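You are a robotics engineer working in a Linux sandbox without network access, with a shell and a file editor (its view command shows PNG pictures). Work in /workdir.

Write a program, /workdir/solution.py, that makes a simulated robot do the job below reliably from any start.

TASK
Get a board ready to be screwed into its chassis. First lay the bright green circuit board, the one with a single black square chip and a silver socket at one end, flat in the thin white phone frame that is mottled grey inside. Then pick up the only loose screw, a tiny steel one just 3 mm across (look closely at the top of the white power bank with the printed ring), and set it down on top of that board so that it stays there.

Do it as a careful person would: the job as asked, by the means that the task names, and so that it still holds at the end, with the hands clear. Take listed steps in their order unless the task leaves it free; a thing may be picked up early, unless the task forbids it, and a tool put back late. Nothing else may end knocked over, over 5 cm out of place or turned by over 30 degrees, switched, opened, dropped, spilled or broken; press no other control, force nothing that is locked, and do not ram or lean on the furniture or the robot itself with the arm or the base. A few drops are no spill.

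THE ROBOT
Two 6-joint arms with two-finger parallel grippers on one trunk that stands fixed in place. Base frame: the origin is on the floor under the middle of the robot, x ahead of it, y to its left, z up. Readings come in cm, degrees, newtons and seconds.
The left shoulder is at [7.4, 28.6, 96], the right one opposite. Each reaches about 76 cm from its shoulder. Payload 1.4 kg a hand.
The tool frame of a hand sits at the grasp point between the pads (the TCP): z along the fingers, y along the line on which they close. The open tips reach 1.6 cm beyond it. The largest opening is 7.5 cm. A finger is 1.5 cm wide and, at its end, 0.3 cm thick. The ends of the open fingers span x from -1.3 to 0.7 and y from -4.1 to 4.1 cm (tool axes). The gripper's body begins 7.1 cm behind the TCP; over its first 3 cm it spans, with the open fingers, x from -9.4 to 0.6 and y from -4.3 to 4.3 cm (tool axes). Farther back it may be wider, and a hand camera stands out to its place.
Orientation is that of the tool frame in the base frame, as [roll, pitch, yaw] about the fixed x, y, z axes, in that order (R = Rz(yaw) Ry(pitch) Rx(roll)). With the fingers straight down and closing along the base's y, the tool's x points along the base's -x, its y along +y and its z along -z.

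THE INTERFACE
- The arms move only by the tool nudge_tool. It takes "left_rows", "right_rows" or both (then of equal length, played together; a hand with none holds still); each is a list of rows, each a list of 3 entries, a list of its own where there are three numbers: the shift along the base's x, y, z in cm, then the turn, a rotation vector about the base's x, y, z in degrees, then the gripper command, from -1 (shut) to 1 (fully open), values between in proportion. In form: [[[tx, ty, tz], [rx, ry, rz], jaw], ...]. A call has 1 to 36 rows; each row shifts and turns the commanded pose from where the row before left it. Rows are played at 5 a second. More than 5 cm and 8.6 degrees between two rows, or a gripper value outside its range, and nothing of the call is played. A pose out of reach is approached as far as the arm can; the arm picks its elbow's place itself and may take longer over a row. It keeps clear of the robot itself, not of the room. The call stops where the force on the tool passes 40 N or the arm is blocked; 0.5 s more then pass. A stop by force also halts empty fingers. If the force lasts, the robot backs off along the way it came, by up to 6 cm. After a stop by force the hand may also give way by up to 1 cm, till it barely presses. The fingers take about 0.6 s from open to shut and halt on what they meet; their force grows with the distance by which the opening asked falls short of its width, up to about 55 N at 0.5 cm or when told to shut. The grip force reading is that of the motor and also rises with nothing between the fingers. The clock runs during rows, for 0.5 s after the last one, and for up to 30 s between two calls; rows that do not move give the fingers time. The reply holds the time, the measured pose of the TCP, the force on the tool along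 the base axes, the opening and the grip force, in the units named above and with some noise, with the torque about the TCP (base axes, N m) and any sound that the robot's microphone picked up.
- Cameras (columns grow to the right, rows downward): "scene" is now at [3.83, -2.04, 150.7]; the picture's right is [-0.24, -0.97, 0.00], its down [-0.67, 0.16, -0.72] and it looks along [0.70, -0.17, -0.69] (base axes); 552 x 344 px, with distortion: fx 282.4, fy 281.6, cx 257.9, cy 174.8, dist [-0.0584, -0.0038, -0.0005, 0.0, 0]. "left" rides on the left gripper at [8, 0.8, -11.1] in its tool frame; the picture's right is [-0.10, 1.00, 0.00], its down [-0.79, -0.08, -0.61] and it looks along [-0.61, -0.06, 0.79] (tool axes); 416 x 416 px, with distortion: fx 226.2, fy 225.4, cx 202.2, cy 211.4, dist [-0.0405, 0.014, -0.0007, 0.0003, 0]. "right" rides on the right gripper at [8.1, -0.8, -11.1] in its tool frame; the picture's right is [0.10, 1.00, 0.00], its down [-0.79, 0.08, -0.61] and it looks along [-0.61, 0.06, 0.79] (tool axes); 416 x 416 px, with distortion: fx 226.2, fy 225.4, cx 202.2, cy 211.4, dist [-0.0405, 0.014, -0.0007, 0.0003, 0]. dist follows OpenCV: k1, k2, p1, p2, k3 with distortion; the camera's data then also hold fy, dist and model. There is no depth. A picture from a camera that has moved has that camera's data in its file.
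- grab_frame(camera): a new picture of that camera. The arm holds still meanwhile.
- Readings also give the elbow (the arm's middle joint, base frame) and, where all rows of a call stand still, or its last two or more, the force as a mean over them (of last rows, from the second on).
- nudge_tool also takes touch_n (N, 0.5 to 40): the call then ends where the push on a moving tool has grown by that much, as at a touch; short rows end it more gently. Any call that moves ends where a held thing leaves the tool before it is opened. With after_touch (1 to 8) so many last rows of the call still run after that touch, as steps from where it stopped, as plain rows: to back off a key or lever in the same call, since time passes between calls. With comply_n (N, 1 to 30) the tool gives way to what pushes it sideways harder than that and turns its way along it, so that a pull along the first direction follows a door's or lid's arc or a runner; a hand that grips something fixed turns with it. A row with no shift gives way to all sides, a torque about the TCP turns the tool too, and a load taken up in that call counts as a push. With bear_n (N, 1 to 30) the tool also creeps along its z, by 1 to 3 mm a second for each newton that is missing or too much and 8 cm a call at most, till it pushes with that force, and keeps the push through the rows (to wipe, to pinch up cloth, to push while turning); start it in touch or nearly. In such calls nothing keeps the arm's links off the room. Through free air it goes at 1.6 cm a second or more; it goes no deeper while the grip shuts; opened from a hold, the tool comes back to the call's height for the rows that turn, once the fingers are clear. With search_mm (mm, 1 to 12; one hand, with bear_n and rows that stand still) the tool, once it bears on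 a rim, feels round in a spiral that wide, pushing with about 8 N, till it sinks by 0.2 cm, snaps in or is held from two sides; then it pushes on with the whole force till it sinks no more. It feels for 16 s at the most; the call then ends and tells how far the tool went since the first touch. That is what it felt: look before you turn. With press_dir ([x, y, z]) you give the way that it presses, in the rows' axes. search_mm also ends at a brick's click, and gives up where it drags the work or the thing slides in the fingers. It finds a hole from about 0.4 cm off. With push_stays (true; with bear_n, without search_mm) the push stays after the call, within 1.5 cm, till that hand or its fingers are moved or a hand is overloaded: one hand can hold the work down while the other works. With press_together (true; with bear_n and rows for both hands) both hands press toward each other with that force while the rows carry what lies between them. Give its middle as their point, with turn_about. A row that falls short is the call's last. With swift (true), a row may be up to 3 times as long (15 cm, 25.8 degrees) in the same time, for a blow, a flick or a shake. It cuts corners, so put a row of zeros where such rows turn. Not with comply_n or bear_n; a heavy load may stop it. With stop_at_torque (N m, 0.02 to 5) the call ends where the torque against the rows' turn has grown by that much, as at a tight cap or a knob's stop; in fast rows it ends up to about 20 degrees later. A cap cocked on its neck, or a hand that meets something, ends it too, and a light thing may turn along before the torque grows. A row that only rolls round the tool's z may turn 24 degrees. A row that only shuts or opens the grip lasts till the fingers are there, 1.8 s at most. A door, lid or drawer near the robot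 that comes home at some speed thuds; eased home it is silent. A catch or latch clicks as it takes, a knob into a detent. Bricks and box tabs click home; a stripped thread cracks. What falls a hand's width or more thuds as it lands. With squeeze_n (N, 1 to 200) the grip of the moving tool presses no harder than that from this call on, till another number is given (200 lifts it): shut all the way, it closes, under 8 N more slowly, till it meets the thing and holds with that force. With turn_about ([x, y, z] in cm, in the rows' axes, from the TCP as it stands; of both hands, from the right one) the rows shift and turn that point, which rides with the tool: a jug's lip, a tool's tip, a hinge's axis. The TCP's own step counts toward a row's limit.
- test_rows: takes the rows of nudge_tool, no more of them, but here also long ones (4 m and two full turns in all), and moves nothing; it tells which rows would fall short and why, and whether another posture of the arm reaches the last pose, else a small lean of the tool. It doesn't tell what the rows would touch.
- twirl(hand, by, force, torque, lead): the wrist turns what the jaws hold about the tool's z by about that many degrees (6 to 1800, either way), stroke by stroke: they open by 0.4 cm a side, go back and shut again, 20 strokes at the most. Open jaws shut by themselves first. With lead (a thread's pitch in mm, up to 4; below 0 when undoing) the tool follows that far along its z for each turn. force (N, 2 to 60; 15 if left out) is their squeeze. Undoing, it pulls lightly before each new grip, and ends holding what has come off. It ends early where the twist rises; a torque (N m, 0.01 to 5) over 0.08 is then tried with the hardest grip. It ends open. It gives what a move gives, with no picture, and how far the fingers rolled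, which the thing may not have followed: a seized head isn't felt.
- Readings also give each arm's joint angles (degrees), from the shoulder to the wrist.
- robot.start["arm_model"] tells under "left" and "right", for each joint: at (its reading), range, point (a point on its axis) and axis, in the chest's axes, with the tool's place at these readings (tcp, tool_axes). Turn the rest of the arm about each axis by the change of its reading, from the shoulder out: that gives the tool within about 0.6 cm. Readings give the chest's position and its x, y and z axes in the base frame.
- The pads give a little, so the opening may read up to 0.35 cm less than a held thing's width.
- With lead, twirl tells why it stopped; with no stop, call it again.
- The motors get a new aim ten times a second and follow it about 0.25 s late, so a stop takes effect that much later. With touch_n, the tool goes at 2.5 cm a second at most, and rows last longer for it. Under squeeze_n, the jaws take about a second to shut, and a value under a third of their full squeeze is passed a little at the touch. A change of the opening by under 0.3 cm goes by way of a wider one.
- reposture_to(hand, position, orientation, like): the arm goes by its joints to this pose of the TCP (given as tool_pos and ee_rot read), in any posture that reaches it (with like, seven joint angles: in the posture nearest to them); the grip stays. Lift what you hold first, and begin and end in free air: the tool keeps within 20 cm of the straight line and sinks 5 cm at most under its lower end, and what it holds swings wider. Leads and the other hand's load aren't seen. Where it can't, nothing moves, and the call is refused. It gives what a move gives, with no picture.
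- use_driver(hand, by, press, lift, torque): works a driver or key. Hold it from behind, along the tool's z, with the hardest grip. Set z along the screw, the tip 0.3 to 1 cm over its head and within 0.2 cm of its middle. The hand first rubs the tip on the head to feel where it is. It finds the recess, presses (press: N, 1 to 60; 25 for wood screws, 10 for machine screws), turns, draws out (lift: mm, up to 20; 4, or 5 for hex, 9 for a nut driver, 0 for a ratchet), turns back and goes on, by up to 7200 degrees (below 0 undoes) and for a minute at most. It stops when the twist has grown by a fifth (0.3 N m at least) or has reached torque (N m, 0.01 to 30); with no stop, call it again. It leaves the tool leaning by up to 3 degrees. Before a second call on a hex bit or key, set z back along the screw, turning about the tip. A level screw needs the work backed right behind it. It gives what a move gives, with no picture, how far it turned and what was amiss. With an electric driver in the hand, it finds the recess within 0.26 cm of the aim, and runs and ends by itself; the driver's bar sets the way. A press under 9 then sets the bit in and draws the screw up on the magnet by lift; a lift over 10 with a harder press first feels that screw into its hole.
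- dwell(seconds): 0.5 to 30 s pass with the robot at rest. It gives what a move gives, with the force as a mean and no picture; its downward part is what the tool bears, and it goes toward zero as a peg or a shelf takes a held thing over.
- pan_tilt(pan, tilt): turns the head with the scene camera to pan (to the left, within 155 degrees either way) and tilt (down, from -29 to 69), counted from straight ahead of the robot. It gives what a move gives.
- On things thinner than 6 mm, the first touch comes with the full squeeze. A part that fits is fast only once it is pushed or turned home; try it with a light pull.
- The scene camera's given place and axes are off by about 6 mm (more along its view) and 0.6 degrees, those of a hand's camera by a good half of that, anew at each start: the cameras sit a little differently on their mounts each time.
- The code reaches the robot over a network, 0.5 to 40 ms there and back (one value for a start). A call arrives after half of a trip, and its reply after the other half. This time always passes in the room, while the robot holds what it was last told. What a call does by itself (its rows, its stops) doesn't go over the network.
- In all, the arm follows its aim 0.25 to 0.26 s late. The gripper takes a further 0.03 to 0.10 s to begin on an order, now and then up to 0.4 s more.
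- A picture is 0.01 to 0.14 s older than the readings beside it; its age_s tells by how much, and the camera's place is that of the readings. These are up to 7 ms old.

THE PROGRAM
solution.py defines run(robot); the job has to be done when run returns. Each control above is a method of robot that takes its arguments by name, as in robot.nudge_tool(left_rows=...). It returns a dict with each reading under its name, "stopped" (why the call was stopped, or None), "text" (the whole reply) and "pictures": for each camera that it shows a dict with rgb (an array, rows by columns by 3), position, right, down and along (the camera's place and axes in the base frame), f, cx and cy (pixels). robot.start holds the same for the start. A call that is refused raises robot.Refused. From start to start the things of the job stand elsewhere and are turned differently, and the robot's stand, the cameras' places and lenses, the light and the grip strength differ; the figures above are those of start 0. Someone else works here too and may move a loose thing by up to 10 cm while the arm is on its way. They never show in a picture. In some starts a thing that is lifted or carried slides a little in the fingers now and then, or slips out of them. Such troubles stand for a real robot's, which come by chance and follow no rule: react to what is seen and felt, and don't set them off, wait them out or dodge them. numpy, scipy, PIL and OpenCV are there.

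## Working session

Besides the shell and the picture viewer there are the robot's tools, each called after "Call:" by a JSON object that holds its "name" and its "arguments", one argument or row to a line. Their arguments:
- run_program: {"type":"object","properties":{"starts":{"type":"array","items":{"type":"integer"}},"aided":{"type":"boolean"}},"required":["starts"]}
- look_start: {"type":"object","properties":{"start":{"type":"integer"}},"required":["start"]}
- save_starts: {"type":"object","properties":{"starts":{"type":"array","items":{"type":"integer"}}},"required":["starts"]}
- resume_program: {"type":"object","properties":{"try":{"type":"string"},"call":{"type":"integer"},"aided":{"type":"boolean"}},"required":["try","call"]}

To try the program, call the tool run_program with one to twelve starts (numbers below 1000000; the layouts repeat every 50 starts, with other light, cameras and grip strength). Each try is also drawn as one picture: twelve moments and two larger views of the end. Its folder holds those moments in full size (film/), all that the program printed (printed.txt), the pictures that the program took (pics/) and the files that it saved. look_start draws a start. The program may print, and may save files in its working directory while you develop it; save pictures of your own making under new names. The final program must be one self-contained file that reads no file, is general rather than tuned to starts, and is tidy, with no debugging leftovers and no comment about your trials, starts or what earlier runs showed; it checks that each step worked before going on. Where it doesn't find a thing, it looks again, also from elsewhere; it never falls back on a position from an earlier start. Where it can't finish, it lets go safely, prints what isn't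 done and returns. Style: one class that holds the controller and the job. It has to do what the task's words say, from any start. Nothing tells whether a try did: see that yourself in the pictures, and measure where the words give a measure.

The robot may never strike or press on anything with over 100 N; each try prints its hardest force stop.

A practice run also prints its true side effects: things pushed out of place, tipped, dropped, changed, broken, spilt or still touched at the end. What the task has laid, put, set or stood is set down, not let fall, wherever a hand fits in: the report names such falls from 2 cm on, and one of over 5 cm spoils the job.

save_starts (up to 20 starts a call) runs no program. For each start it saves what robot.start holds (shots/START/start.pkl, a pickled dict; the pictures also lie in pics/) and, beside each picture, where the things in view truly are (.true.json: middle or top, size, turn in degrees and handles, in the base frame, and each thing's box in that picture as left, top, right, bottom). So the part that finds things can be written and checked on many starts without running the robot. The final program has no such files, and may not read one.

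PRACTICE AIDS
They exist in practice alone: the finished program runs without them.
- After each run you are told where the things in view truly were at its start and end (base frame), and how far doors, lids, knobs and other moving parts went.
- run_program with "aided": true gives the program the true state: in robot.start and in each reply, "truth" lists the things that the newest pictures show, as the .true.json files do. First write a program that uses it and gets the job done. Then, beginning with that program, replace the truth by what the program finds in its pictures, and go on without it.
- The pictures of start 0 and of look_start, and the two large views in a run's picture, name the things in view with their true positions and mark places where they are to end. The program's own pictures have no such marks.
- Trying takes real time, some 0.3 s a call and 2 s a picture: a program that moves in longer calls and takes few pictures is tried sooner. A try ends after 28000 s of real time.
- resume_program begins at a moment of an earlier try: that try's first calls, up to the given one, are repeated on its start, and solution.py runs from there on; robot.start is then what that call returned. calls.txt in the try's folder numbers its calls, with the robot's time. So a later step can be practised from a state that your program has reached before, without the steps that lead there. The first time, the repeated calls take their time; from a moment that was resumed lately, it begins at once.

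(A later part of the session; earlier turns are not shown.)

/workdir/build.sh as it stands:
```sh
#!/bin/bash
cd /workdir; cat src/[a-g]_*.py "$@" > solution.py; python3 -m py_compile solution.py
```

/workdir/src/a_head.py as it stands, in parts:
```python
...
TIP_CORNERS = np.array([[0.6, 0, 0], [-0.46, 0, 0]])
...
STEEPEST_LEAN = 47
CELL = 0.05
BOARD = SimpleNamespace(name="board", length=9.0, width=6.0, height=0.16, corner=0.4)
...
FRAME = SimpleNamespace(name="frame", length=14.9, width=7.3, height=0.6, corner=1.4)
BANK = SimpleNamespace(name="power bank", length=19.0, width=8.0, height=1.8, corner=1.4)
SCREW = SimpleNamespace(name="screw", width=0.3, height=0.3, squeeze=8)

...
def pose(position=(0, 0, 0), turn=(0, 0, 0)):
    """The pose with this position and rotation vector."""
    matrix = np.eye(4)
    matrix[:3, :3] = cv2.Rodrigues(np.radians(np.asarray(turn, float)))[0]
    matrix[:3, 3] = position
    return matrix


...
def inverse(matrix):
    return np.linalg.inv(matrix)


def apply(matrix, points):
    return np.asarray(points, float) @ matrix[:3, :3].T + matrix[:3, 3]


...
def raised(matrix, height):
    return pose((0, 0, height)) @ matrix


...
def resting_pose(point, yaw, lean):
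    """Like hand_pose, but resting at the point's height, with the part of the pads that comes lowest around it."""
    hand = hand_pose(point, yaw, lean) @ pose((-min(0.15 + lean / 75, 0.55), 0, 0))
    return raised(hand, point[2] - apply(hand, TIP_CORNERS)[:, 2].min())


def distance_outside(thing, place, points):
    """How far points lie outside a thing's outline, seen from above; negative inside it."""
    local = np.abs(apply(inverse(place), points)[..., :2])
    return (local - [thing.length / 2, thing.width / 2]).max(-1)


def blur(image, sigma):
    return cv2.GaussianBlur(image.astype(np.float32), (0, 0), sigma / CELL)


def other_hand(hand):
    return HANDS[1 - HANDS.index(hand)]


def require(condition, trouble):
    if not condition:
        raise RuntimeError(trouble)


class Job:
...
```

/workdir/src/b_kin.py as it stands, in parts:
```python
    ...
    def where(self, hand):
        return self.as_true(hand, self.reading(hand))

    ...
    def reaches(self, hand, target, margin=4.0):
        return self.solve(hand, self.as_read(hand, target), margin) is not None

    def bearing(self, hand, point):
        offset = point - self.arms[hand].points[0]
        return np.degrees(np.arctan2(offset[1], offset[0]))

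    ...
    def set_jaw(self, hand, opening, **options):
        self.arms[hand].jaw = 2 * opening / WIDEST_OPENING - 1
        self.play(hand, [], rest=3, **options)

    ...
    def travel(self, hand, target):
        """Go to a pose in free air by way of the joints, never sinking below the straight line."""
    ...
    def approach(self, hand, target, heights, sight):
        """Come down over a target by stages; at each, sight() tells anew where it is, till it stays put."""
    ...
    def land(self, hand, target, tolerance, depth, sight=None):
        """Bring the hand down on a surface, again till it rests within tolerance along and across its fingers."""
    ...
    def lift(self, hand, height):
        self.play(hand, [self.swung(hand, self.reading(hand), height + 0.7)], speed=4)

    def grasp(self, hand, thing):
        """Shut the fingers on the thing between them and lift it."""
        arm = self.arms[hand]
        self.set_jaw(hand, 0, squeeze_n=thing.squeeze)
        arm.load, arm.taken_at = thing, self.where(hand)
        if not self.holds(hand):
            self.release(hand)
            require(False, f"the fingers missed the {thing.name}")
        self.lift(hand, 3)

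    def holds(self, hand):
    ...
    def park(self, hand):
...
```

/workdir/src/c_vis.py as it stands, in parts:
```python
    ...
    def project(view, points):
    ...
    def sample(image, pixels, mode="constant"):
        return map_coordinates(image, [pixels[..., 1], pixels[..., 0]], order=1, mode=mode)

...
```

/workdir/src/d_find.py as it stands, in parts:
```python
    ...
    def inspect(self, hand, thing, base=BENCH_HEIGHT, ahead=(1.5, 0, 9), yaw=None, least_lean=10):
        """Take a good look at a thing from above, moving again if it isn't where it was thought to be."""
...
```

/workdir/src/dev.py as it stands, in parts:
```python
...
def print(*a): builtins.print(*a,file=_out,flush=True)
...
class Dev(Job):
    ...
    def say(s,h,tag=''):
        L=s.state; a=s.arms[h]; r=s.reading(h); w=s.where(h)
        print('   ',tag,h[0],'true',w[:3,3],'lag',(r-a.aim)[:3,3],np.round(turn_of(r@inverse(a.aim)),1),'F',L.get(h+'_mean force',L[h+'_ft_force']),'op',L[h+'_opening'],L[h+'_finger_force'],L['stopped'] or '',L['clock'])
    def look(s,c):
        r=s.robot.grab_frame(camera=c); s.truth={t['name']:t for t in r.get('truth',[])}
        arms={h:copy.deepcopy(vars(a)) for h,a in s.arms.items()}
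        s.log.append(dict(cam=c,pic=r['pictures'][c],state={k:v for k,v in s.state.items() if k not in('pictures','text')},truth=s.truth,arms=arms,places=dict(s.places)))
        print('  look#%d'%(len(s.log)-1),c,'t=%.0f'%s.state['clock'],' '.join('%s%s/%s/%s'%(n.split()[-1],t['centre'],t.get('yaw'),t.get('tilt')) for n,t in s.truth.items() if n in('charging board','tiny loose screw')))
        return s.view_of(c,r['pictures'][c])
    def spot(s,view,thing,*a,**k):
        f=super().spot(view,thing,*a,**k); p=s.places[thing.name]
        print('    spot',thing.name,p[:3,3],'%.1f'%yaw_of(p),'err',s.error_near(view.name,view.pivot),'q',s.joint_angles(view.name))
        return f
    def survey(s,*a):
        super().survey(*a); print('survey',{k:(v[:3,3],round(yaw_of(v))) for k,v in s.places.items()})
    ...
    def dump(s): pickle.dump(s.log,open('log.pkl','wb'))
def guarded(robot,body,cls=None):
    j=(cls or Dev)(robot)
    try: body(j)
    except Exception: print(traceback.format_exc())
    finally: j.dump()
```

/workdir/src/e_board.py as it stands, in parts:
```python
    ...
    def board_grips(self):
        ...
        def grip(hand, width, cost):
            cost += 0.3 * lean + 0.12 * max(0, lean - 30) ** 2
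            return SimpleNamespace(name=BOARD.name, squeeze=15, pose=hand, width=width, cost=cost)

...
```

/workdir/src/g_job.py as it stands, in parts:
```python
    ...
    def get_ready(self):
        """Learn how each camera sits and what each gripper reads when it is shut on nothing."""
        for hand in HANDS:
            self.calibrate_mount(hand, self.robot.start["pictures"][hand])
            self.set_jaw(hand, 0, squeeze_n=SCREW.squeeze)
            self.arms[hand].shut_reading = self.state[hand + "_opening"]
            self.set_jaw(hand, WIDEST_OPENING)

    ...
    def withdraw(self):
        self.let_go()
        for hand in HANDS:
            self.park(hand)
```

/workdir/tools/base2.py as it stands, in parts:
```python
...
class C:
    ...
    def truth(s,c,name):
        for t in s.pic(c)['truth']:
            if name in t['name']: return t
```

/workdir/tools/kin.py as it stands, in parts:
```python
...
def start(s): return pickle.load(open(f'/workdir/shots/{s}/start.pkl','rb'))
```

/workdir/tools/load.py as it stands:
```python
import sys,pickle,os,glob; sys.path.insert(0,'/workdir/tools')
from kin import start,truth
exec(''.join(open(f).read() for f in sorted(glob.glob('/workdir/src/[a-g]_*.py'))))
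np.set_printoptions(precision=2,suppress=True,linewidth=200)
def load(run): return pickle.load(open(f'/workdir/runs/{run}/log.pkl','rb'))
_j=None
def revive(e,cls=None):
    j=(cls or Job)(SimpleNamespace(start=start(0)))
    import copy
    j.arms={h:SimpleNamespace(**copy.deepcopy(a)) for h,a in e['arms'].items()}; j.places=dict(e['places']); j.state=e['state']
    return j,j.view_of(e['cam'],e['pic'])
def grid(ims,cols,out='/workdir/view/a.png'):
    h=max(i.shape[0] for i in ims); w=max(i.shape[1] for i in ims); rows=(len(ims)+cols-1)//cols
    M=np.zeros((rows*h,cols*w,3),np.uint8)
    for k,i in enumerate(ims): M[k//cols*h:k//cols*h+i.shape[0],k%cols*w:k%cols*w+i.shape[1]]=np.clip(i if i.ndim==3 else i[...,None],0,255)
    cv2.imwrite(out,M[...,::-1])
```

View /workdir/view/a.png

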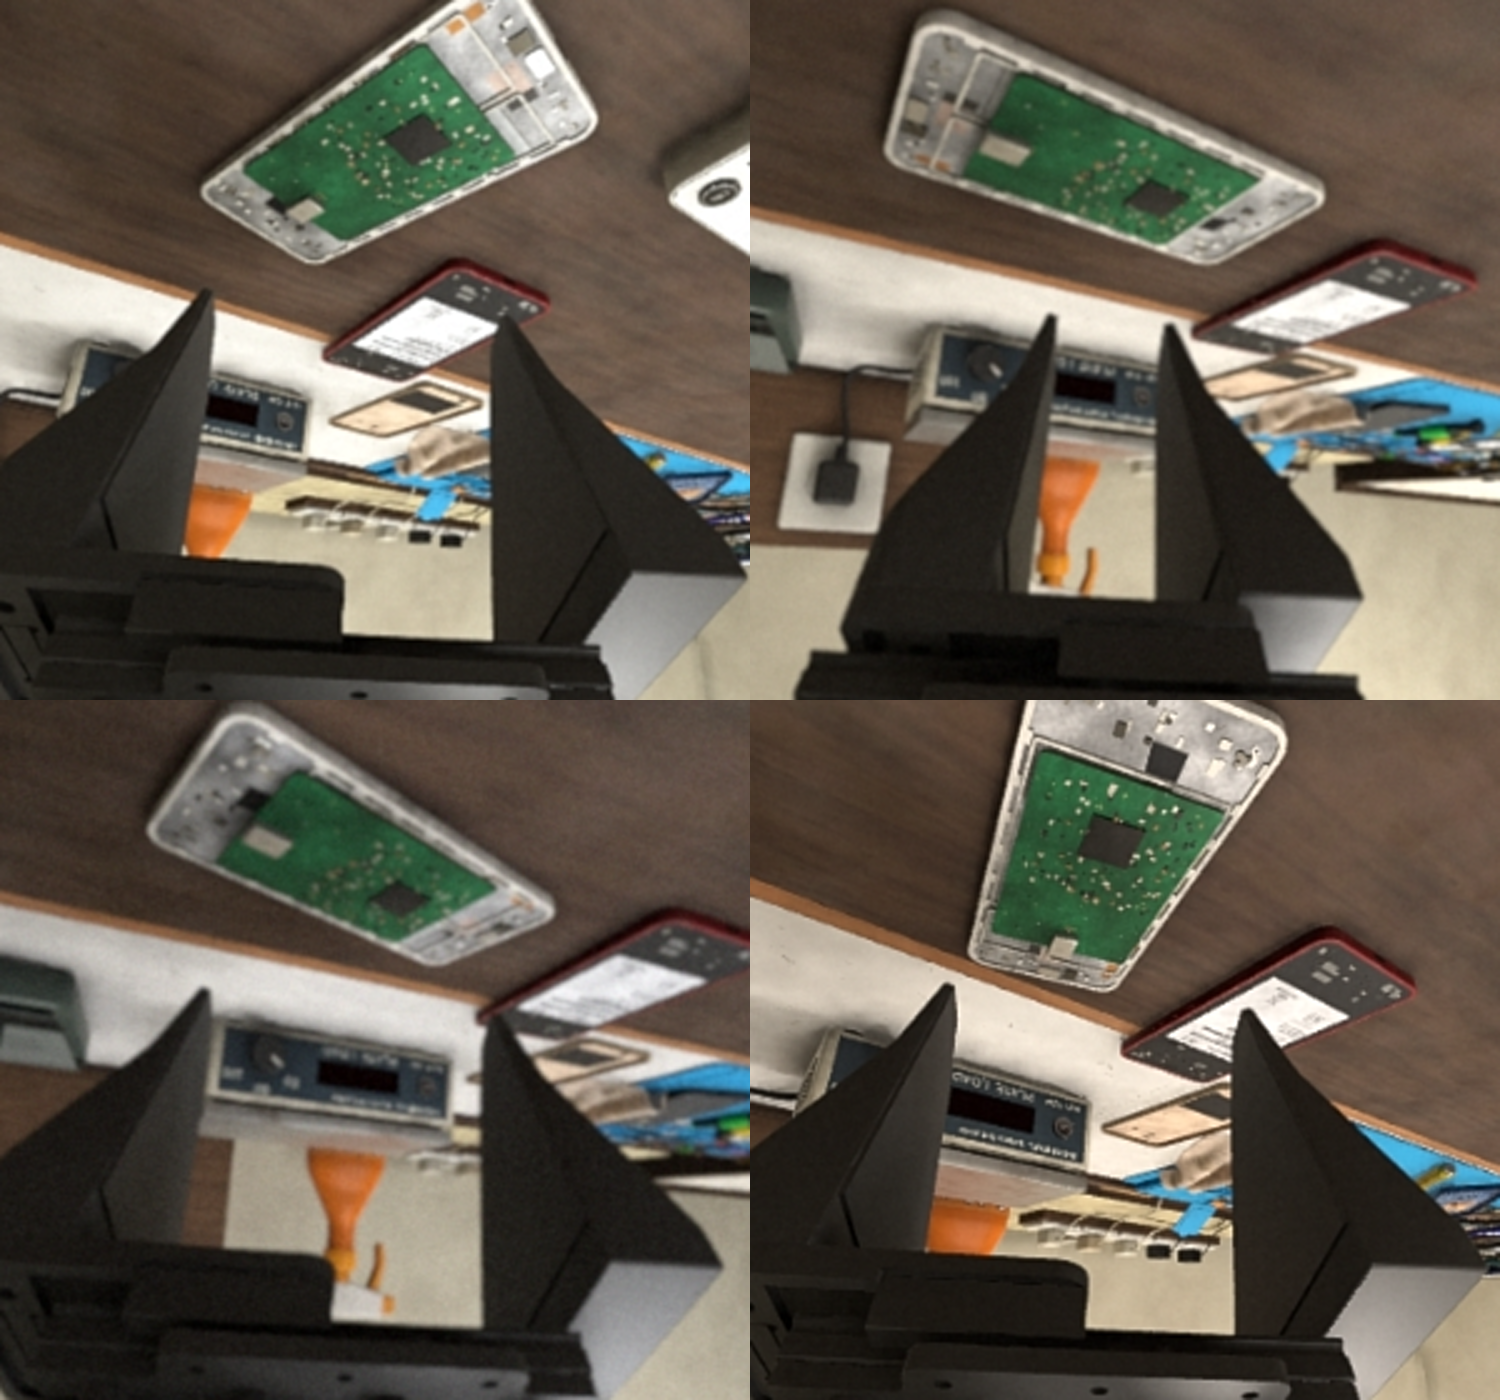

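```bash
cd /workdir; python3 - <<'E'
import re
p='src/b_kin.py'; s=open(p).read()
s=s.replace('''            require(False, f"the fingers missed the {thing.name}")
        self.lift(hand, 3)
''','''            require(False, f"the fingers missed the {thing.name}")
        self.lift(hand, thing.lift)
''')
open(p,'w').write(s)
p='src/e_board.py'; s=open(p).read()
s=s.replace("squeeze=15, pose=hand","squeeze=15, lift=3, pose=hand")
open(p,'w').write(s)
p='src/a_head.py'; s=open(p).read()
s=s.replace("height=0.3, squeeze=8)","height=0.3, squeeze=8, lift=1.5)")
open(p,'w').write(s)
E
cat > src/f_screw.py <<'E'

    # ------------------------------------------------------------------ the screw

    def chart(self, view, place, length, width):
        """A picture redrawn as seen from straight above, on a level patch around a pose."""
        x, y = np.meshgrid(np.arange(-length / 2, length / 2, CELL), np.arange(-width / 2, width / 2, CELL))
        points = apply(place, np.stack([x, y, 0 * x], -1))
        pixels = self.project(view, points).astype(np.float32)
        rgb = cv2.remap(view.rgb, pixels, None, cv2.INTER_CUBIC)
        return SimpleNamespace(points=points, colour=np.log(rgb.clip(0) + 20),
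                               known=self.sample(view.free, pixels) > 0.99)

    @staticmethod
    def marks(image, known, fine=0.09, coarse=0.4):
        """What stands out from its surroundings at about the screw's size."""
        sharp, soft = (blur(image * known, sigma) / (blur(known, sigma) + 1e-6) for sigma in (fine, coarse))
        return (sharp - soft) * known

    def specks_on_bank(self, view):
        bank = self.places[BANK.name]
        chart = self.chart(view, raised(bank, BANK.height + SCREW.height / 2), BANK.length - 0.6, BANK.width - 0.6)
        shade = blur(chart.colour[..., 1], 0.3)
        black = shade < np.median(shade[chart.known]) - 0.7
        known = chart.known & (blur(black | ~chart.known, 0.15) < 0.01)
        warm = self.marks(chart.colour[..., 0] - chart.colour[..., 2], known)
        dark = -self.marks(chart.colour[..., 1], known)
        score = warm - dark * (warm * dark).sum() / (dark * dark).sum()
        return chart.points, score / (1.48 * np.median(np.abs(score[known]))) * np.clip(dark / 0.15, 0, 1)

    def screw_on_bank(self, view, near=None, radius=2):
        self.spot(view, BANK)
        points, score = self.specks_on_bank(view)
        best = np.unravel_index(score.argmax(), score.shape)
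        print("    speck", points[best], score[best], score[np.linalg.norm(points - points[best], axis=-1) > 0.6].max())
        require(score[best] > 7, "the screw isn't to be seen")
        return points[best] - [0, 0, SCREW.height / 2]

    def least_lean(self, hand, point, yaw=None):
        for lean in range(0, STEEPEST_LEAN, 3):
            target = resting_pose(point, self.bearing(hand, point) if yaw is None else yaw, lean)
            if self.reaches(hand, target, 5):
                return target, lean
        return None, None
E
cat > /tmp/t3.py <<'E'
def rel_truth(j,name,thing):
    t=j.truth.get('tiny loose screw'); return t and t['centre']
def pick(j,h,S,lean,yaw,finder):
    def sight(touching=False):
        nonlocal S
        v=j.look(h); S=finder(v,S)
        if touching:
            low=apply(v.hand,TIP_CORNERS)[:,2].min(); eye=v.camera[:3,3]; c=S+[0,0,.15]
            S2=eye+(c-eye)*(low+.15-eye[2])/(c[2]-eye[2])
            print('    gap by vision %.2f'%(low-S[2]),'screw in tool',apply(inverse(v.hand),c),apply(inverse(v.hand),S2))
            S=np.r_[S2[:2],S[2]]
        return resting_pose(S,yaw,lean)
    j.set_jaw(h,2.2)
    T=j.approach(h,resting_pose(S,yaw,lean),(3,),sight)
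    j.land(h,T,(0.17,0.5),0.8,lambda:sight(True))
    j.set_jaw(h,0.9); j.look(h)
    j.grasp(h,SCREW); j.say(h,'lifted'); j.look(h)
def put(j,h,P,lean=None):
    T,l=j.least_lean(h,P)
    if lean is not None and lean>l: T=resting_pose(P,j.bearing(h,P),lean)
    print('put',P,l,lean)
    j.travel(h,raised(T,79.8-P[2])); j.say(h,'over')
    j.land(h,T,(1.0,1.0),0.8); j.look(h)
    j.set_jaw(h,1.7); j.look(h); j.arms[h].load=None; j.lift(h,3); j.look(h)
def views(j,h,P,tag):
    for lean,beyond,up in ((10,0,3),(10,2,6),(25,4,4),(34,5,3)):
        b=j.bearing(h,P); T=resting_pose(apply(pose(P,(0,0,b)),[beyond,0,up]),b,lean)
        if j.reaches(h,T): j.travel(h,T); print(tag,lean,beyond,up); j.look(h)
def body(j):
    j.get_ready(); j.survey(); h='left'
    v=j.inspect(h,BANK,ahead=(1.5,0,7),yaw=0,least_lean=18)
    c=j.places['power bank'][:3,3]+[0,0,1.8]
    j.travel(h,resting_pose(c+[5,0,3],0,34)); S=j.screw_on_bank(j.look(h))
    lean=LEAN[int(round(j.places['board'][0,3]))%len(LEAN)]
    lean=max(lean,j.least_lean(h,S)[1]); print('LEAN',lean)
    for k in range(3):
        try: pick(j,h,S,lean,j.bearing(h,S),lambda v,S:j.screw_on_bank(v)); break
        except RuntimeError as e: print('TROUBLE',e); j.arms[h].load=None
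    else: return
    cands=[np.array([x,y,76.]) for x in np.arange(c[0]-8,c[0]+6,1) for y in np.arange(-14,c[1]-14,1)]
    P=max(cands,key=lambda p:min(6,*(distance_outside(t,j.places[t.name],p) for t in (BANK,FRAME,BOARD)))-0.01*np.linalg.norm(p-c))
    try: put(j,h,P)
    except RuntimeError as e: print('TROUBLE',e); j.arms[h].load=None; P=np.r_[j.where(h)[:2,3],76]; j.set_jaw(h,2); j.lift(h,3)
    views(j,h,P,'wood')
    j.park(h); views(j,'right',P,'wood')
    j.withdraw()
LEAN=[0,10,20]
def run(robot): guarded(robot,body)
E
./build.sh src/dev.py /tmp/t3.py
```

```text
(no output)
```

Call:
{"name": "run_program", "arguments": {
  "starts": [0,1,2,9,10,14,21,34],
  "aided": true
}}

```text
start 0: the program ran to its end; ended at 89 s after 51 calls; force stops 0; side effects: power bank is still touched; picture: runs/024_start0/film.png
truly, at the start (base frame, cm): charging board middle [44.2, -21.7, 76.3], turned -178.0 degrees; white phone frame middle [68.2, -15.0, 76.3], turned 47.0 degrees; wireless power bank middle [52.9, 10.0, 76.9], turned 0.0 degrees; power bank button middle [55.4, 1.9, 77.9], slid to -0.0 (shut 0.0, open 0.2)
truly, at the end (base frame, cm): charging board middle [44.2, -21.7, 76.3], turned -178.0 degrees; white phone frame middle [68.2, -15.0, 76.3], turned 47.0 degrees; power bank button middle [55.1, 1.9, 77.9], slid to -0.0 (shut 0.0, open 0.2); wireless power bank middle [52.7, 10.0, 76.9], turned -1.0 degrees; red opened phone middle [73.5, 2.0, 76.4], turned -90.0 degrees; hot plate power button middle [89.3, -0.2, 79.1], slid to -0.0 (shut 0.0, open 0.2); gold back cover middle [88.0, 10.5, 76.3], turned -4.0 degrees; hot plate dial middle [88.5, -12.8, 78.8], turned to -50.0 degrees (shut -50.0, open 50.0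); screen hot plate middle [95.0, -7.0, 79.6], turned -90.0 degrees; beige rag middle [94.9, 22.3, 77.0], its own corners [[86.3, 25.9, 76.3], [89.9, 14.7, 76.2], [102.4, 19.5, 76.6], [100.2, 29.7, 76.8]], 73% lying open; dark grey phone middle [92.0, 28.4, 76.9], turned 13.0 degrees
truly, parts that move: power bank button slides from 0 (shut) to 2 (open) mm: -0 at the start, -0 to -0 on the way, -0 at the end; hot plate dial turns from -50 (shut) to 50 (open) degrees: -50 at the start, -50 to -50 on the way, -50 at the end; hot plate power button slides from 0 (shut) to 2 (open) mm: -0 at the start, -0 to -0 on the way, -0 at the end

start 1: the program ran to its end; ended at 39 s after 21 calls; force stops 0; side effects: loose screw was dragged, not carried; picture: runs/024_start1/film.png
truly, at the start (base frame, cm): charging board middle [37.3, -7.1, 76.3], turned -167.0 degrees; white phone frame middle [53.7, -0.2, 76.3], turned -36.0 degrees; power bank button middle [45.4, 11.9, 77.9], slid to -0.0 (shut 0.0, open 0.2); wireless power bank middle [42.9, 20.0, 76.9], turned 0.0 degrees; red opened phone middle [63.5, 12.0, 76.4], turned -90.0 degrees; gold back cover middle [78.0, 20.5, 76.3], turned -4.0 degrees
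truly, at the end (base frame, cm): charging board middle [37.3, -7.1, 76.3], turned -167.0 degrees; white phone frame middle [53.7, -0.2, 76.3], turned -36.0 degrees; tiny loose screw middle [40.5, 14.4, 77.9], turned -93.0 degrees; power bank button middle [45.4, 11.9, 77.9], slid to -0.0 (shut 0.0, open 0.2); wireless power bank middle [42.9, 20.0, 76.9], turned 0.0 degrees; red opened phone middle [63.5, 12.0, 76.4], turned -90.0 degrees; hot plate power button middle [79.3, 9.8, 79.1], slid to -0.0 (shut 0.0, open 0.2); gold back cover middle [78.0, 20.5, 76.3], turned -4.0 degrees; hot plate dial middle [78.5, -2.8, 78.8], turned to -50.0 degrees (shut -50.0, open 50.0); screen hot plate middle [85.0, 3.0, 79.6], turned -90.0 degrees; beige rag middle [84.9, 32.3, 77.0], its own corners [[76.3, 35.9, 76.3], [79.9, 24.7, 76.2], [92.4, 29.5, 76.6], [90.2, 39.7, 76.8]], 73% lying open; dark grey phone middle [82.0, 38.4, 76.9], turned 13.0 degrees
truly, parts that move: power bank button slides from 0 (shut) to 2 (open) mm: -0 at the start, -0 to -0 on the way, -0 at the end; hot plate dial turns from -50 (shut) to 50 (open) degrees: -50 at the start, -50 to -50 on the way, -50 at the end; hot plate power button slides from 0 (shut) to 2 (open) mm: -0 at the start, -0 to -0 on the way, -0 at the end

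start 2: the program ran to its end; ended at 80 s after 48 calls; force stops 0; side effects: none; picture: runs/024_start2/film.png
truly, at the start (base frame, cm): charging board middle [43.8, -22.4, 76.3], turned 109.0 degrees; white phone frame middle [56.0, -8.0, 76.3], turned 145.0 degrees; power bank button middle [55.4, 6.9, 77.9], slid to -0.0 (shut 0.0, open 0.2); wireless power bank middle [52.9, 15.0, 76.9], turned 0.0 degrees
truly, at the end (base frame, cm): charging board middle [43.8, -22.4, 76.3], turned 109.0 degrees; white phone frame middle [56.0, -8.0, 76.3], turned 145.0 degrees; power bank button middle [55.1, 6.9, 77.9], slid to -0.0 (shut 0.0, open 0.2); wireless power bank middle [52.7, 15.0, 76.9], turned -1.0 degrees; red opened phone middle [73.5, 7.0, 76.4], turned -90.0 degrees; hot plate power button middle [89.3, 4.8, 79.1], slid to -0.0 (shut 0.0, open 0.2); gold back cover middle [88.0, 15.5, 76.3], turned -4.0 degrees; hot plate dial middle [88.5, -7.8, 78.8], turned to -50.0 degrees (shut -50.0, open 50.0); screen hot plate middle [95.0, -2.0, 79.6], turned -90.0 degrees; beige rag middle [94.9, 27.3, 77.0], its own corners [[86.3, 30.9, 76.3], [89.9, 19.7, 76.2], [102.4, 24.5, 76.6], [100.2, 34.7, 76.8]], 73% lying open; dark grey phone middle [92.0, 33.4, 76.9], turned 13.0 degrees
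truly, parts that move: power bank button slides from 0 (shut) to 2 (open) mm: -0 at the start, -0 to -0 on the way, -0 at the end; hot plate dial turns from -50 (shut) to 50 (open) degrees: -50 at the start, -50 to -50 on the way, -50 at the end; hot plate power button slides from 0 (shut) to 2 (open) mm: -0 at the start, -0 to -0 on the way, -0 at the end

start 9: the program ran to its end; ended at 169 s after 113 calls; force stops 0; side effects: none; picture: runs/024_start9/film.png
truly, at the start (base frame, cm): charging board middle [41.1, -3.6, 76.3], turned -122.0 degrees; white phone frame middle [65.4, 0.0, 76.3], turned -23.0 degrees; wireless power bank middle [47.9, 20.0, 76.9], turned 0.0 degrees; red opened phone middle [68.5, 12.0, 76.4], turned -90.0 degrees
truly, at the end (base frame, cm): charging board middle [41.1, -3.6, 76.3], turned -122.0 degrees; white phone frame middle [57.0, 1.3, 76.3], turned -22.0 degrees; power bank button middle [50.3, 11.9, 77.9], slid to -0.0 (shut 0.0, open 0.2); wireless power bank middle [47.9, 20.0, 76.9], turned 0.0 degrees; red opened phone middle [68.5, 12.0, 76.4], turned -90.0 degrees; hot plate power button middle [84.3, 9.8, 79.1], slid to -0.0 (shut 0.0, open 0.2); gold back cover middle [83.0, 20.5, 76.3], turned -4.0 degrees; hot plate dial middle [83.5, -2.8, 78.8], turned to -50.0 degrees (shut -50.0, open 50.0); screen hot plate middle [90.0, 3.0, 79.6], turned -90.0 degrees; beige rag middle [89.9, 32.3, 77.0], its own corners [[81.3, 35.9, 76.3], [84.9, 24.7, 76.2], [97.4, 29.5, 76.6], [95.2, 39.7, 76.8]], 73% lying open; dark grey phone middle [87.0, 38.4, 76.9], turned 13.0 degrees
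truly, parts that move: hot plate dial turns from -50 (shut) to 50 (open) degrees: -50 at the start, -50 to -50 on the way, -50 at the end; power bank button slides from 0 (shut) to 2 (open) mm: -0 at the start, -0 to -0 on the way, -0 at the end; hot plate power button slides from 0 (shut) to 2 (open) mm: -0 at the start, -0 to -0 on the way, -0 at the end

start 10: the program ran to its end; ended at 41 s after 21 calls; force stops 0; side effects: none; picture: runs/024_start10/film.png
truly, at the start (base frame, cm): charging board middle [42.5, -17.8, 76.3], turned 171.0 degrees; white phone frame middle [69.4, -8.6, 76.3], turned -107.0 degrees; wireless power bank middle [52.9, 15.0, 76.9], turned 0.0 degrees; power bank button middle [55.4, 6.9, 77.9], slid to -0.0 (shut 0.0, open 0.2)
truly, at the end (base frame, cm): charging board middle [42.5, -17.8, 76.3], turned 171.0 degrees; white phone frame middle [69.4, -8.6, 76.3], turned -107.0 degrees; power bank button middle [55.4, 6.9, 77.9], slid to -0.0 (shut 0.0, open 0.2); wireless power bank middle [52.9, 15.0, 76.9], turned 0.0 degrees; red opened phone middle [73.5, 7.0, 76.4], turned -90.0 degrees; hot plate power button middle [89.3, 4.8, 79.1], slid to -0.0 (shut 0.0, open 0.2); gold back cover middle [88.0, 15.5, 76.3], turned -4.0 degrees; hot plate dial middle [88.5, -7.8, 78.8], turned to -50.0 degrees (shut -50.0, open 50.0); screen hot plate middle [95.0, -2.0, 79.6], turned -90.0 degrees; beige rag middle [94.9, 27.3, 77.0], its own corners [[86.3, 30.9, 76.3], [89.9, 19.7, 76.2], [102.4, 24.5, 76.6], [100.2, 34.7, 76.8]], 73% lying open; dark grey phone middle [92.0, 33.4, 76.9], turned 13.0 degrees
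truly, parts that move: power bank button slides from 0 (shut) to 2 (open) mm: -0 at the start, -0 to -0 on the way, -0 at the end; hot plate dial turns from -50 (shut) to 50 (open) degrees: -50 at the start, -50 to -50 on the way, -50 at the end; hot plate power button slides from 0 (shut) to 2 (open) mm: -0 at the start, -0 to -0 on the way, -0 at the end

start 14: the program ran to its end; ended at 63 s after 43 calls; force stops 0; side effects: none; picture: runs/024_start14/film.png
truly, at the start (base frame, cm): charging board middle [35.0, -4.8, 76.3], turned -161.0 degrees; white phone frame middle [48.0, -2.0, 76.3], turned -90.0 degrees; wireless power bank middle [42.9, 15.0, 76.9], turned 0.0 degrees; power bank button middle [45.4, 6.9, 77.9], slid to -0.0 (shut 0.0, open 0.2); red opened phone middle [63.5, 7.0, 76.4], turned -90.0 degrees; hot plate dial middle [78.5, -7.8, 78.8], turned to -50.0 degrees (shut -50.0, open 50.0)
truly, at the end (base frame, cm): charging board middle [35.0, -4.8, 76.3], turned -161.0 degrees; white phone frame middle [48.0, -2.0, 76.3], turned -90.0 degrees; wireless power bank middle [42.9, 15.0, 76.9], turned 0.0 degrees; power bank button middle [45.4, 6.9, 77.9], slid to -0.0 (shut 0.0, open 0.2); red opened phone middle [63.5, 7.0, 76.4], turned -90.0 degrees; gold back cover middle [78.0, 15.5, 76.3], turned -4.0 degrees; hot plate power button middle [79.3, 4.8, 79.1], slid to -0.0 (shut 0.0, open 0.2); dark grey phone middle [82.0, 33.4, 76.9], turned 13.0 degrees; beige rag middle [84.9, 27.3, 77.0], its own corners [[76.3, 30.9, 76.3], [79.9, 19.7, 76.2], [92.4, 24.5, 76.6], [90.2, 34.7, 76.8]], 73% lying open; hot plate dial middle [78.5, -7.8, 78.8], turned to -50.0 degrees (shut -50.0, open 50.0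); green precision screwdriver middle [82.5, 42.1, 77.0], turned -6.0 degrees; screen hot plate middle [85.0, -2.0, 79.6], turned -90.0 degrees
truly, parts that move: power bank button slides from 0 (shut) to 2 (open) mm: -0 at the start, -0 to -0 on the way, -0 at the end; hot plate dial turns from -50 (shut) to 50 (open) degrees: -50 at the start, -50 to -50 on the way, -50 at the end; hot plate power button slides from 0 (shut) to 2 (open) mm: -0 at the start, -0 to -0 on the way, -0 at the end

start 21: the program ran to its end; ended at 75 s after 47 calls; force stops 0; side effects: none; picture: runs/024_start21/film.png
truly, at the start (base frame, cm): charging board middle [36.4, -8.7, 76.3], turned -123.0 degrees; white phone frame middle [48.0, -7.0, 76.3], turned -90.0 degrees; wireless power bank middle [42.9, 10.0, 76.9], turned 0.0 degrees; power bank button middle [45.4, 1.9, 77.9], slid to -0.0 (shut 0.0, open 0.2); red opened phone middle [63.5, 2.0, 76.4], turned -90.0 degrees; hot plate dial middle [78.5, -12.8, 78.8], turned to -50.0 degrees (shut -50.0, open 50.0)
truly, at the end (base frame, cm): charging board middle [36.4, -8.7, 76.3], turned -123.0 degrees; white phone frame middle [48.0, -7.0, 76.3], turned -90.0 degrees; tiny loose screw middle [42.9, 11.9, 77.9], turned -90.0 degrees; wireless power bank middle [42.9, 10.0, 76.9], turned 0.0 degrees; power bank button middle [45.4, 1.9, 77.9], slid to -0.0 (shut 0.0, open 0.2); red opened phone middle [63.5, 2.0, 76.4], turned -90.0 degrees; gold back cover middle [78.0, 10.5, 76.3], turned -4.0 degrees; hot plate power button middle [79.3, -0.2, 79.1], slid to -0.0 (shut 0.0, open 0.2); dark grey phone middle [82.0, 28.4, 76.9], turned 13.0 degrees; hot plate dial middle [78.5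, -12.8, 78.8], turned to -50.0 degrees (shut -50.0, open 50.0); beige rag middle [84.9, 22.3, 77.0], its own corners [[76.3, 25.9, 76.3], [79.9, 14.7, 76.2], [92.4, 19.5, 76.6], [90.2, 29.7, 76.8]], 73% lying open
truly, parts that move: power bank button slides from 0 (shut) to 2 (open) mm: -0 at the start, -0 to -0 on the way, -0 at the end; hot plate dial turns from -50 (shut) to 50 (open) degrees: -50 at the start, -50 to -50 on the way, -50 at the end; hot plate power button slides from 0 (shut) to 2 (open) mm: -0 at the start, -0 to -0 on the way, -0 at the end

start 34: the program ran to its end; ended at 76 s after 44 calls; force stops 0; side effects: none; picture: runs/024_start34/film.png
truly, at the start (base frame, cm): charging board middle [45.4, -20.0, 76.3], turned 54.0 degrees; white phone frame middle [59.3, -0.8, 76.3], turned -165.0 degrees; power bank button middle [45.4, 11.9, 77.9], slid to -0.0 (shut 0.0, open 0.2); wireless power bank middle [42.9, 20.0, 76.9], turned 0.0 degrees; red opened phone middle [63.5, 12.0, 76.4], turned -90.0 degrees
truly, at the end (base frame, cm): charging board middle [45.4, -20.0, 76.3], turned 54.0 degrees; white phone frame middle [59.3, -0.8, 76.3], turned -165.0 degrees; tiny loose screw middle [42.6, 22.0, 77.9], turned -92.0 degrees; wireless power bank middle [42.5, 20.1, 76.9], turned -2.0 degrees; red opened phone middle [63.5, 12.0, 76.4], turned -90.0 degrees; gold back cover middle [78.0, 20.5, 76.3], turned -4.0 degrees; yellow tester screwdriver middle [75.8, 52.1, 76.9], turned 40.0 degrees; dark grey phone middle [82.0, 38.4, 76.9], turned 13.0 degrees; hot plate power button middle [79.3, 9.8, 79.1], slid to -0.0 (shut 0.0, open 0.2); beige rag middle [84.9, 32.3, 77.0], its own corners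 [[76.3, 35.9, 76.3], [79.9, 24.7, 76.2], [92.4, 29.5, 76.6], [90.2, 39.7, 76.8]], 73% lying open; green precision screwdriver middle [82.5, 47.1, 77.0], turned -6.0 degrees; black SIM tray middle [81.1, 53.0, 76.3], turned 118.0 degrees; yellow precision screwdriver middle [82.1, 51.5, 77.0], turned -156.0 degrees; green lens cloth middle [89.9, 36.4, 76.4], its own corners [[87.0, 39.7, 76.3], [87.8, 32.8, 76.4], [88.0, 32.3, 76.5], [86.9, 39.2, 76.4]], 56% lying open; hot plate dial middle [78.5, -2.8, 78.8], turned to -50.0 degrees (shut -50.0, open 50.0)
truly, parts that move: power bank button slides from 0 (shut) to 2 (open) mm: -0 at the start, -0 to -0 on the way, -0 at the end; hot plate power button slides from 0 (shut) to 2 (open) mm: -0 at the start, -0 to -0 on the way, -0 at the end; hot plate dial turns from -50 (shut) to 50 (open) degrees: -50 at the start, -50 to -50 on the way, -50 at the end; charger power button slides from 0 (shut) to 2 (open) mm: -0 at the start, -0 to -0 on the way, -0 at the end
```

```bash
cd /workdir; for s in 0 1 2 9 10 14 21 34; do echo == $s; grep -E "speck|LEAN|TROUBLE|gap by|Error|jaw 0.0|lifted|landed|TEXT" runs/024_start$s/out.txt | cut -c1-170 | tail -n +3; done | head -150
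```

```text
== 0
    speck [56.55  0.3  77.95] 45.596466 30.05694
LEAN 24
    speck [56.68 -0.31 77.95] 33.785618 4.8857255
    speck [52.73 -0.24 77.95] 3.4411042 2.8695521
TROUBLE the screw isn't to be seen
    speck [56.96 -0.24 77.95] 48.90741 2.3277745
    speck [54.73  6.97 77.95] 3.046328 3.0100436
TROUBLE the screw isn't to be seen
    speck [56.94 -0.24 77.95] 50.624847 2.5066211
    speck [53.51  6.88 77.95] 3.0684319 2.3913684
TROUBLE the screw isn't to be seen
== 1
    speck [46.6  10.2  77.95] 65.62542 52.380367
LEAN 10
TROUBLE the left hand's camera doesn't find the power bank
TROUBLE the left hand's camera doesn't find the power bank
TROUBLE the left hand's camera doesn't find the power bank
== 2
    speck [56.35  6.38 77.95] 67.560974 64.84433
LEAN 21
    speck [56.73  6.11 77.95] 14.538692 2.8217354
    speck [55.41  6.26 77.95] 3.7894216 3.1419652
TROUBLE the screw isn't to be seen
    speck [56.95  6.2  77.95] 60.616943 1.6230035
    speck [56.86  6.14 77.95] 54.31821 1.7973752
    gap by vision -0.90 screw in tool [ 0.22 -0.2  -0.99] [-0.61 -0.31  0.29]
TROUBLE the left hand can't reach down there
    speck [56.81  6.05 77.95] 67.833466 1.3887469
    speck [56.73  6.12 77.95] 53.65718 2.34246
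    gap by vision -0.86 screw in tool [ 0.28 -0.04 -0.96] [-0.51 -0.12  0.27]
TROUBLE the left hand can't reach down there
== 9
    speck [52.   10.7  77.95] 64.59806 58.461937
LEAN 20
    speck [51.57 10.32 77.95] 50.738537 17.967054
    speck [51.69 10.42 77.95] 55.349037 10.064652
    gap by vision 0.23 screw in tool [0.44 0.14 0.15] [ 0.62  0.15 -0.17]
    speck [51.71 10.48 77.95] 52.87014 9.639617
    gap by vision 0.22 screw in tool [0.21 0.05 0.22] [ 0.38  0.07 -0.08]
    landed miss [-0.02 -0.05  0.22] [ 0.2 -0.  -0. ] l true [51.82 10.39 78.22] lag [ 0.18 -0.05  0.58] [-0.2 -0.6 -0. ] F [2.1, -0.4, 2.6] op 2.25 0.1  54.9
    jaw 0.0 l true [51.88 10.45 78.22] lag [0.24 0.01 0.58] [ 0.  -0.7  0.1] F [-3.3, 1.51, 1.72] op 0.0 18.3  59.4
TROUBLE the fingers missed the screw
    speck [51.99 10.34 77.95] 60.612495 1.946668
    speck [51.87 10.3  77.95] 69.534805 3.5060835
    gap by vision -0.91 screw in tool [ 0.23 -0.14 -0.99] [-0.56 -0.22  0.26]
    speck [51.85 10.26 77.95] 86.09794 1.8552729
    gap by vision -1.01 screw in tool [ 0.84  0.11 -1.31] [0.03 0.05 0.04]
    speck [51.88 10.27 77.95] 84.66654 1.4278527
    gap by vision -0.94 screw in tool [ 1.16  0.02 -1.35] [ 0.44 -0.04 -0.1 ]
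    landed miss [ 0.05  0.06 -0.98] [0.5 1.  0.2] l true [53.26  9.71 77.03] lag [0.17 0.09 0.46] [-0.2 -0.5  0.1] F [6.2, -2.4, 0.2] op 2.2 0.0  104.3
    jaw 0.0 l true [53.25  9.65 76.99] lag [0.16 0.03 0.42] [-0.2 -0.6  0.1] F [-0.41, -0.02, 1.04] op 0.0 0.1  107.6
TROUBLE the fingers missed the screw
    speck [52.01 10.32 77.95] 66.14107 1.7173208
    speck [51.85 10.27 77.95] 65.93672 2.212103
    gap by vision -0.76 screw in tool [ 0.23 -0.12 -0.83] [-0.41 -0.18  0.21]
    speck [51.81 10.22 77.95] 63.27332 1.8248944
    gap by vision -1.12 screw in tool [ 0.58  0.13 -1.34] [-0.35  0.06  0.16]
    speck [51.78 10.19 77.95] 67.54848 1.3065226
    gap by vision -1.04 screw in tool [ 1.26 -0.03 -1.49] [ 0.47 -0.11 -0.12]
    landed miss [ 0.13  0.07 -1.05] [0.6 1.  0.1] l true [53.34  9.58 76.96] lag [0.16 0.05 0.46] [-0.1 -0.5 -0. ] F [-0.5, 1.0, 2.0] op 2.2 0.1  162.9
    jaw 0.0 l true [53.34  9.64 76.91] lag [0.16 0.1  0.41] [-0.2 -0.5  0. ] F [0.04, 0.28, 0.99] op 0.0 0.1  166.1
TROUBLE the fingers missed the screw
== 10
    speck [57.19  5.36 77.95] 56.906017 48.55931
LEAN 18
TROUBLE the left hand's camera doesn't find the power bank
TROUBLE the left hand's camera doesn't find the power bank
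TROUBLE the left hand's camera doesn't find the power bank
== 14
    speck [46.36 23.45 77.95] 58.869053 28.465092
LEAN 10
    speck [47.3   5.77 77.95] 27.537306 25.5256
TROUBLE the left hand's camera doesn't find the power bank
    speck [43.61 16.05 77.95] 25.982996 7.0248737
    speck [46.56 23.46 77.95] 31.639366 20.377163
    speck [43.44 16.36 77.95] 26.856792 24.688797
    speck [46.58 23.41 77.95] 31.10907 17.679237
    speck [43.46 16.34 77.95] 26.584314 17.280016
    speck [46.6  23.4  77.95] 33.805775 16.971203
TROUBLE the left hand's target doesn't stay put
    speck [43.64 16.33 77.95] 27.876524 17.296404
    speck [46.6  23.43 77.95] 28.062275 17.796022
    speck [43.64 16.33 77.95] 31.629856 21.43531
    speck [46.59 23.44 77.95] 24.729147 17.210396
    speck [43.45 16.31 77.95] 23.135136 20.569635
    speck [46.58 23.38 77.95] 33.717255 16.544432
TROUBLE the left hand's target doesn't stay put
== 21
    speck [47.07 20.29 77.95] 53.517952 26.205725
LEAN 0
    speck [43.4  12.33 77.95] 29.2992 4.38028
    speck [43.3  12.78 77.95] 16.099026 15.362152
    speck [47.31  4.55 77.95] 24.90451 13.720376
    gap by vision 0.37 screw in tool [-5.36 -7.06 -0.14] [-5.   -6.85 -0.5 ]
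TROUBLE the left hand can't reach down there
    speck [43.35 12.23 77.95] 25.990467 18.728237
    speck [47.05 20.22 77.95] 12.841526 11.390405
    speck [43.51 12.39 77.95] 20.248652 14.711422
    speck [40.15  1.61 77.95] 12.622862 11.70374
    speck [43.9   9.12 77.95] 5.911129 4.2596126
TROUBLE the screw isn't to be seen
    speck [43.56 12.41 77.95] 27.069593 14.628561
    speck [43.39 12.69 77.95] 13.401558 6.8497877
    speck [47.34  4.09 77.95] 47.94959 14.111676
    gap by vision 0.37 screw in tool [-5.44 -7.42 -0.11] [-5.08 -7.2  -0.46]
TROUBLE the left hand can't reach down there
== 34
    speck [47.16 29.24 77.95] 36.965824 35.165386
LEAN 10
    speck [42.64 22.33 77.95] 11.006612 3.1773183
    speck [46.03 10.6  77.95] 24.1614 21.80537
    speck [46.97 10.74 77.95] 15.384784 7.2339005
    speck [47.07 10.95 77.95] 23.556879 2.1956217
    speck [46.47 10.82 77.95] 21.805006 2.7494533
    gap by vision -0.89 screw in tool [ 0.84 -0.07 -1.1 ] [ 0.21 -0.16 -0.09]
    landed miss [-0.08  0.18 -0.92] [0.2 0.5 0.1] l true [47.45 10.9  76.99] lag [ 0.75 -0.3   1.02] [-0.7 -1.9  0.1] F [-3.3, 0.8, 2.3] op 2.24 0.0  61.2
    jaw 0.0 l true [47.32 10.95 76.7 ] lag [ 0.62 -0.25  0.74] [-0.5 -1.6  0. ] F [-0.99, 0.44, 1.62] op 0.0 23.3  65.6
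TROUBLE the fingers missed the screw
TROUBLE the left hand's camera doesn't find the power bank
TROUBLE the left hand's camera doesn't find the power bank
```

```bash
cd /workdir; python3 - <<'E'
p='src/a_head.py'; s=open(p).read()
s=s.replace('''    local = np.abs(apply(inverse(place), points)[..., :2])
    return (local - [thing.length / 2, thing.width / 2]).max(-1)
''','''    beyond = np.abs(apply(inverse(place), points)[..., :2]) - [thing.length / 2, thing.width / 2] + thing.corner
    return np.linalg.norm(beyond.clip(0), axis=-1) + beyond.max(-1).clip(max=0) - thing.corner
''')
s+='' 
s=s.replace('''def other_hand(hand):''','''def disc(diameter):
    return cv2.getStructuringElement(cv2.MORPH_ELLIPSE, (2 * round(diameter / CELL / 2) + 1,) * 2)


def other_hand(hand):''')
open(p,'w').write(s)
E
cat > /tmp/mk.py <<'E'
# cache levelled views of the bank
exec(open('/workdir/tools/load.py').read())
out=[]
for d in sorted(glob.glob('/workdir/runs/02[34]_*')):
    r=d.split('/')[-1]; L=load(r); bank=None
    for k,e in enumerate(L):
        bank=e['truth'].get('wireless power bank',bank)
        if e['cam']=='scene': continue
        j,v=revive(e)
        try: j.spot(v,BANK)
        except RuntimeError: print(r,k,'no bank'); continue
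        t=e['truth'].get('tiny loose screw'); S=None
        if t: S=j.places['power bank'][:3,3]+np.array(t['centre'])-bank['centre']+[0,0,.9]
        out.append((r,k,v,dict(j.places),S))
pickle.dump(out,open('/tmp/V.pkl','wb')); print(len(out))
E
python3 /tmp/mk.py | tr '\n' ';'
cat > /tmp/d3.py <<'E'
exec(open('/workdir/tools/load.py').read())
V=pickle.load(open('/tmp/V.pkl','rb')); j=Job(SimpleNamespace(start=start(0)))
def specks(self,view):
        bank = self.places[BANK.name]
        chart = self.chart(view, raised(bank, BANK.height + SCREW.height / 2), BANK.length, BANK.width)
        known = chart.known & (distance_outside(BANK, bank, chart.points) < -0.3)
        shade = np.where(known, blur(chart.colour[..., 1], 0.06), 0).astype(np.float32)
        ground = cv2.morphologyEx(shade, cv2.MORPH_CLOSE, disc(0.9))
        known = cv2.erode((ground > np.median(ground[known]) - 0.6).astype(np.uint8), disc(0.6), borderValue=0) > 0
        warm = self.marks(chart.colour[..., 0] - chart.colour[..., 2], known)
        dark = -self.marks(chart.colour[..., 1], known)
        score = warm - dark * (warm * dark).sum() / (dark * dark).sum()
        return chart, score / (1.48 * np.median(np.abs(score[known]))) * np.clip(np.minimum(dark,ground-shade) / 0.15, 0, 1),known
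last=None; bad=[]
for r,k,v,pl,S in V:
    j.places=pl; c,sc,known=specks(j,v); i=np.unravel_index(sc.argmax(),sc.shape); p=c.points[i]
    far=np.linalg.norm(c.points-p,axis=-1)>0.6; loc=p-pl['power bank'][:3,3]
    if r!=last: print('\n',r,end=': '); last=r
    flag=S is not None and np.linalg.norm((p-S)[:2])>0.5
    print('#%d %.0f/%.0f(%.1f,%.1f)%s'%(k,sc.max(),sc[far].max(),loc[0],loc[1],'!!' if flag else ''),end=' ')
    if flag or sc[far].max()>7: bad.append([np.exp(c.log if 0 else c.colour)-20,sc*20+known*40])
grid([x for b in bad[:20] for x in b],4)
E
python3 /tmp/d3.py
```

```text
023_start1 4 no bank;023_start10 7 no bank;023_start14 4 no bank;023_start3 2 no bank;024_start1 3 no bank;024_start1 4 no bank;024_start1 5 no bank;024_start10 3 no bank;024_start10 4 no bank;024_start10 5 no bank;024_start14 4 no bank;024_start34 9 no bank;024_start34 10 no bank;134;
 023_start0: #1 8/2(-0.2,1.9) #2 15/14(0.1,1.9) #3 18/3(-0.1,1.7) #4 15/3(0.1,2.0) #5 12/7(0.0,1.9) #6 21/4(0.1,1.8) #7 12/11(1.6,-9.2)!! #8 17/16(3.7,2.7)!! 
 023_start1: #1 17/16(2.7,-8.1) #2 20/19(-3.6,-4.7)!! #3 20/15(-0.0,1.8) #5 14/9(-0.1,2.3) #6 21/6(-0.1,1.6) #7 15/3(0.0,2.3) #8 17/17(2.9,-8.8)!! #9 10/5(-0.2,1.9) 
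 023_start10: #2 21/12(3.6,-8.0) #3 21/9(-0.1,1.8) #4 20/5(-0.1,1.8) #5 15/6(-0.2,2.2) #6 11/10(-0.2,2.3) #8 24/11(2.7,-9.1)!! #9 29/17(3.5,-8.4)!! #10 25/9(3.7,-8.2) 
 023_start14: #1 15/14(2.9,-7.9) #2 23/14(0.0,1.9) #3 26/16(-0.1,1.6) #5 21/9(-0.1,2.2) #6 27/5(-0.1,1.8) #7 17/8(-0.0,2.0) #8 24/21(2.7,-8.7)!! #9 29/5(0.3,-7.1) 
 023_start21: #2 12/5(-0.2,1.9) #3 42/22(3.1,-8.7)!! #4 25/3(-0.1,1.6) #5 36/17(3.2,-8.0)!! #6 24/6(-0.1,2.3) #7 33/21(-0.1,1.6) #8 17/9(0.0,2.1) #9 21/21(2.7,-8.7)!! #10 12/6(-0.1,1.9) 
 023_start3: #1 13/11(5.8,1.3) #3 25/9(7.5,-0.1) #4 19/7(6.5,0.4) 
 023_start34: #1 13/10(2.1,-8.7) #2 12/4(0.1,1.9) #3 10/5(0.0,1.8) #4 11/4(0.2,2.0) #5 11/8(0.1,2.3) #6 17/7(0.3,2.2) #7 19/16(-1.4,-9.1)!! #8 16/13(3.8,1.7)!! #9 12/5(-0.2,-4.7) 
 023_start9: #1 14/12(2.8,-8.5) #2 27/13(0.1,-3.3) #3 45/26(3.4,-8.6)!! #4 24/6(0.1,-3.2) #5 23/18(-0.0,-2.9) #6 25/6(-0.0,-3.7) #7 25/21(0.1,-3.1) #8 18/16(3.1,-8.1)!! #9 20/6(-0.1,-3.3) 
 024_start0: #1 7/2(-0.2,1.9) #2 17/3(-0.0,1.8) #3 3/3(-0.3,-2.1) #4 3/3(0.0,-2.0) #5 4/3(2.6,-2.1) #6 3/3(1.3,-1.9) #7 4/3(-1.1,-2.0) #8 3/2(0.1,-2.0) 
 024_start1: #1 14/9(2.8,-8.2) #2 24/4(-2.3,-5.6) 
 024_start10: #1 19/15(3.4,-8.5) #2 38/20(3.5,-8.3)!! 
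 024_start14: #1 20/17(-0.2,1.9) #2 20/5(0.0,1.9) #3 27/4(0.0,2.3) #5 26/4(-0.1,1.8) #6 21/5(-0.3,1.9) #7 28/3(-0.1,2.0) #8 18/3(-0.3,1.9) #9 28/3(-0.1,2.1) #10 12/6(-0.3,1.9) #11 28/3(-0.2,1.8) #12 32/16(3.0,-8.7) #13 32/2(-0.2,1.8) #14 17/6(-0.3,1.8) #15 24/3(-0.1,2.0) #16 17/6(-0.3,1.9) 
 024_start2: #1 18/16(2.4,-8.1) #2 20/5(0.1,1.9) #3 4/3(1.4,1.9) #4 5/3(-0.7,-9.0) #5 5/3(-0.7,-9.0) #6 4/4(-0.8,-9.2) #7 6/3(-0.8,-9.0)!! #8 7/3(-0.8,-9.0) 
 024_start21: #1 15/4(-0.2,1.9) #2 27/5(-0.2,1.9) #3 29/4(0.0,2.1) #4 40/14(2.9,-8.8) #5 12/7(-0.2,1.6) #6 27/5(0.0,2.1) #7 11/6(-0.2,1.8) #8 20/5(-0.0,1.9) #9 12/7(-0.2,1.8) #10 6/5(0.2,-2.2)!! #11 27/5(-0.0,1.9) #12 13/5(-0.2,1.8) #13 51/11(3.8,-7.0)!! 
 024_start34: #1 12/7(2.0,-8.8) #2 8/3(0.1,2.0) #3 11/3(0.1,2.1) #4 9/4(0.1,1.8) #5 4/4(-0.3,2.0) #6 7/4(-4.1,-7.4) #7 6/3(-1.0,-9.0) #8 4/3(-1.1,-9.0) 
 024_start9: #1 20/16(2.9,-7.9) #2 19/6(-0.0,1.9) #3 6/3(0.0,-9.2) #4 7/3(-0.0,-9.1) #5 4/4(0.3,-2.2) #6 5/4(-0.1,-9.2)!! #7 8/3(-0.1,-9.2) #8 8/4(-0.2,-9.1) #9 9/3(-0.2,-9.1) #10 8/3(-0.2,-9.1) #11 9/3(-0.2,-9.1) #12 8/4(-0.1,-9.1) #13 6/3(-0.2,-9.1) #14 8/4(-0.2,-9.1) #15 8/3(-0.2,-9.2) #16 8/3(-0.2,-9.2) 
```

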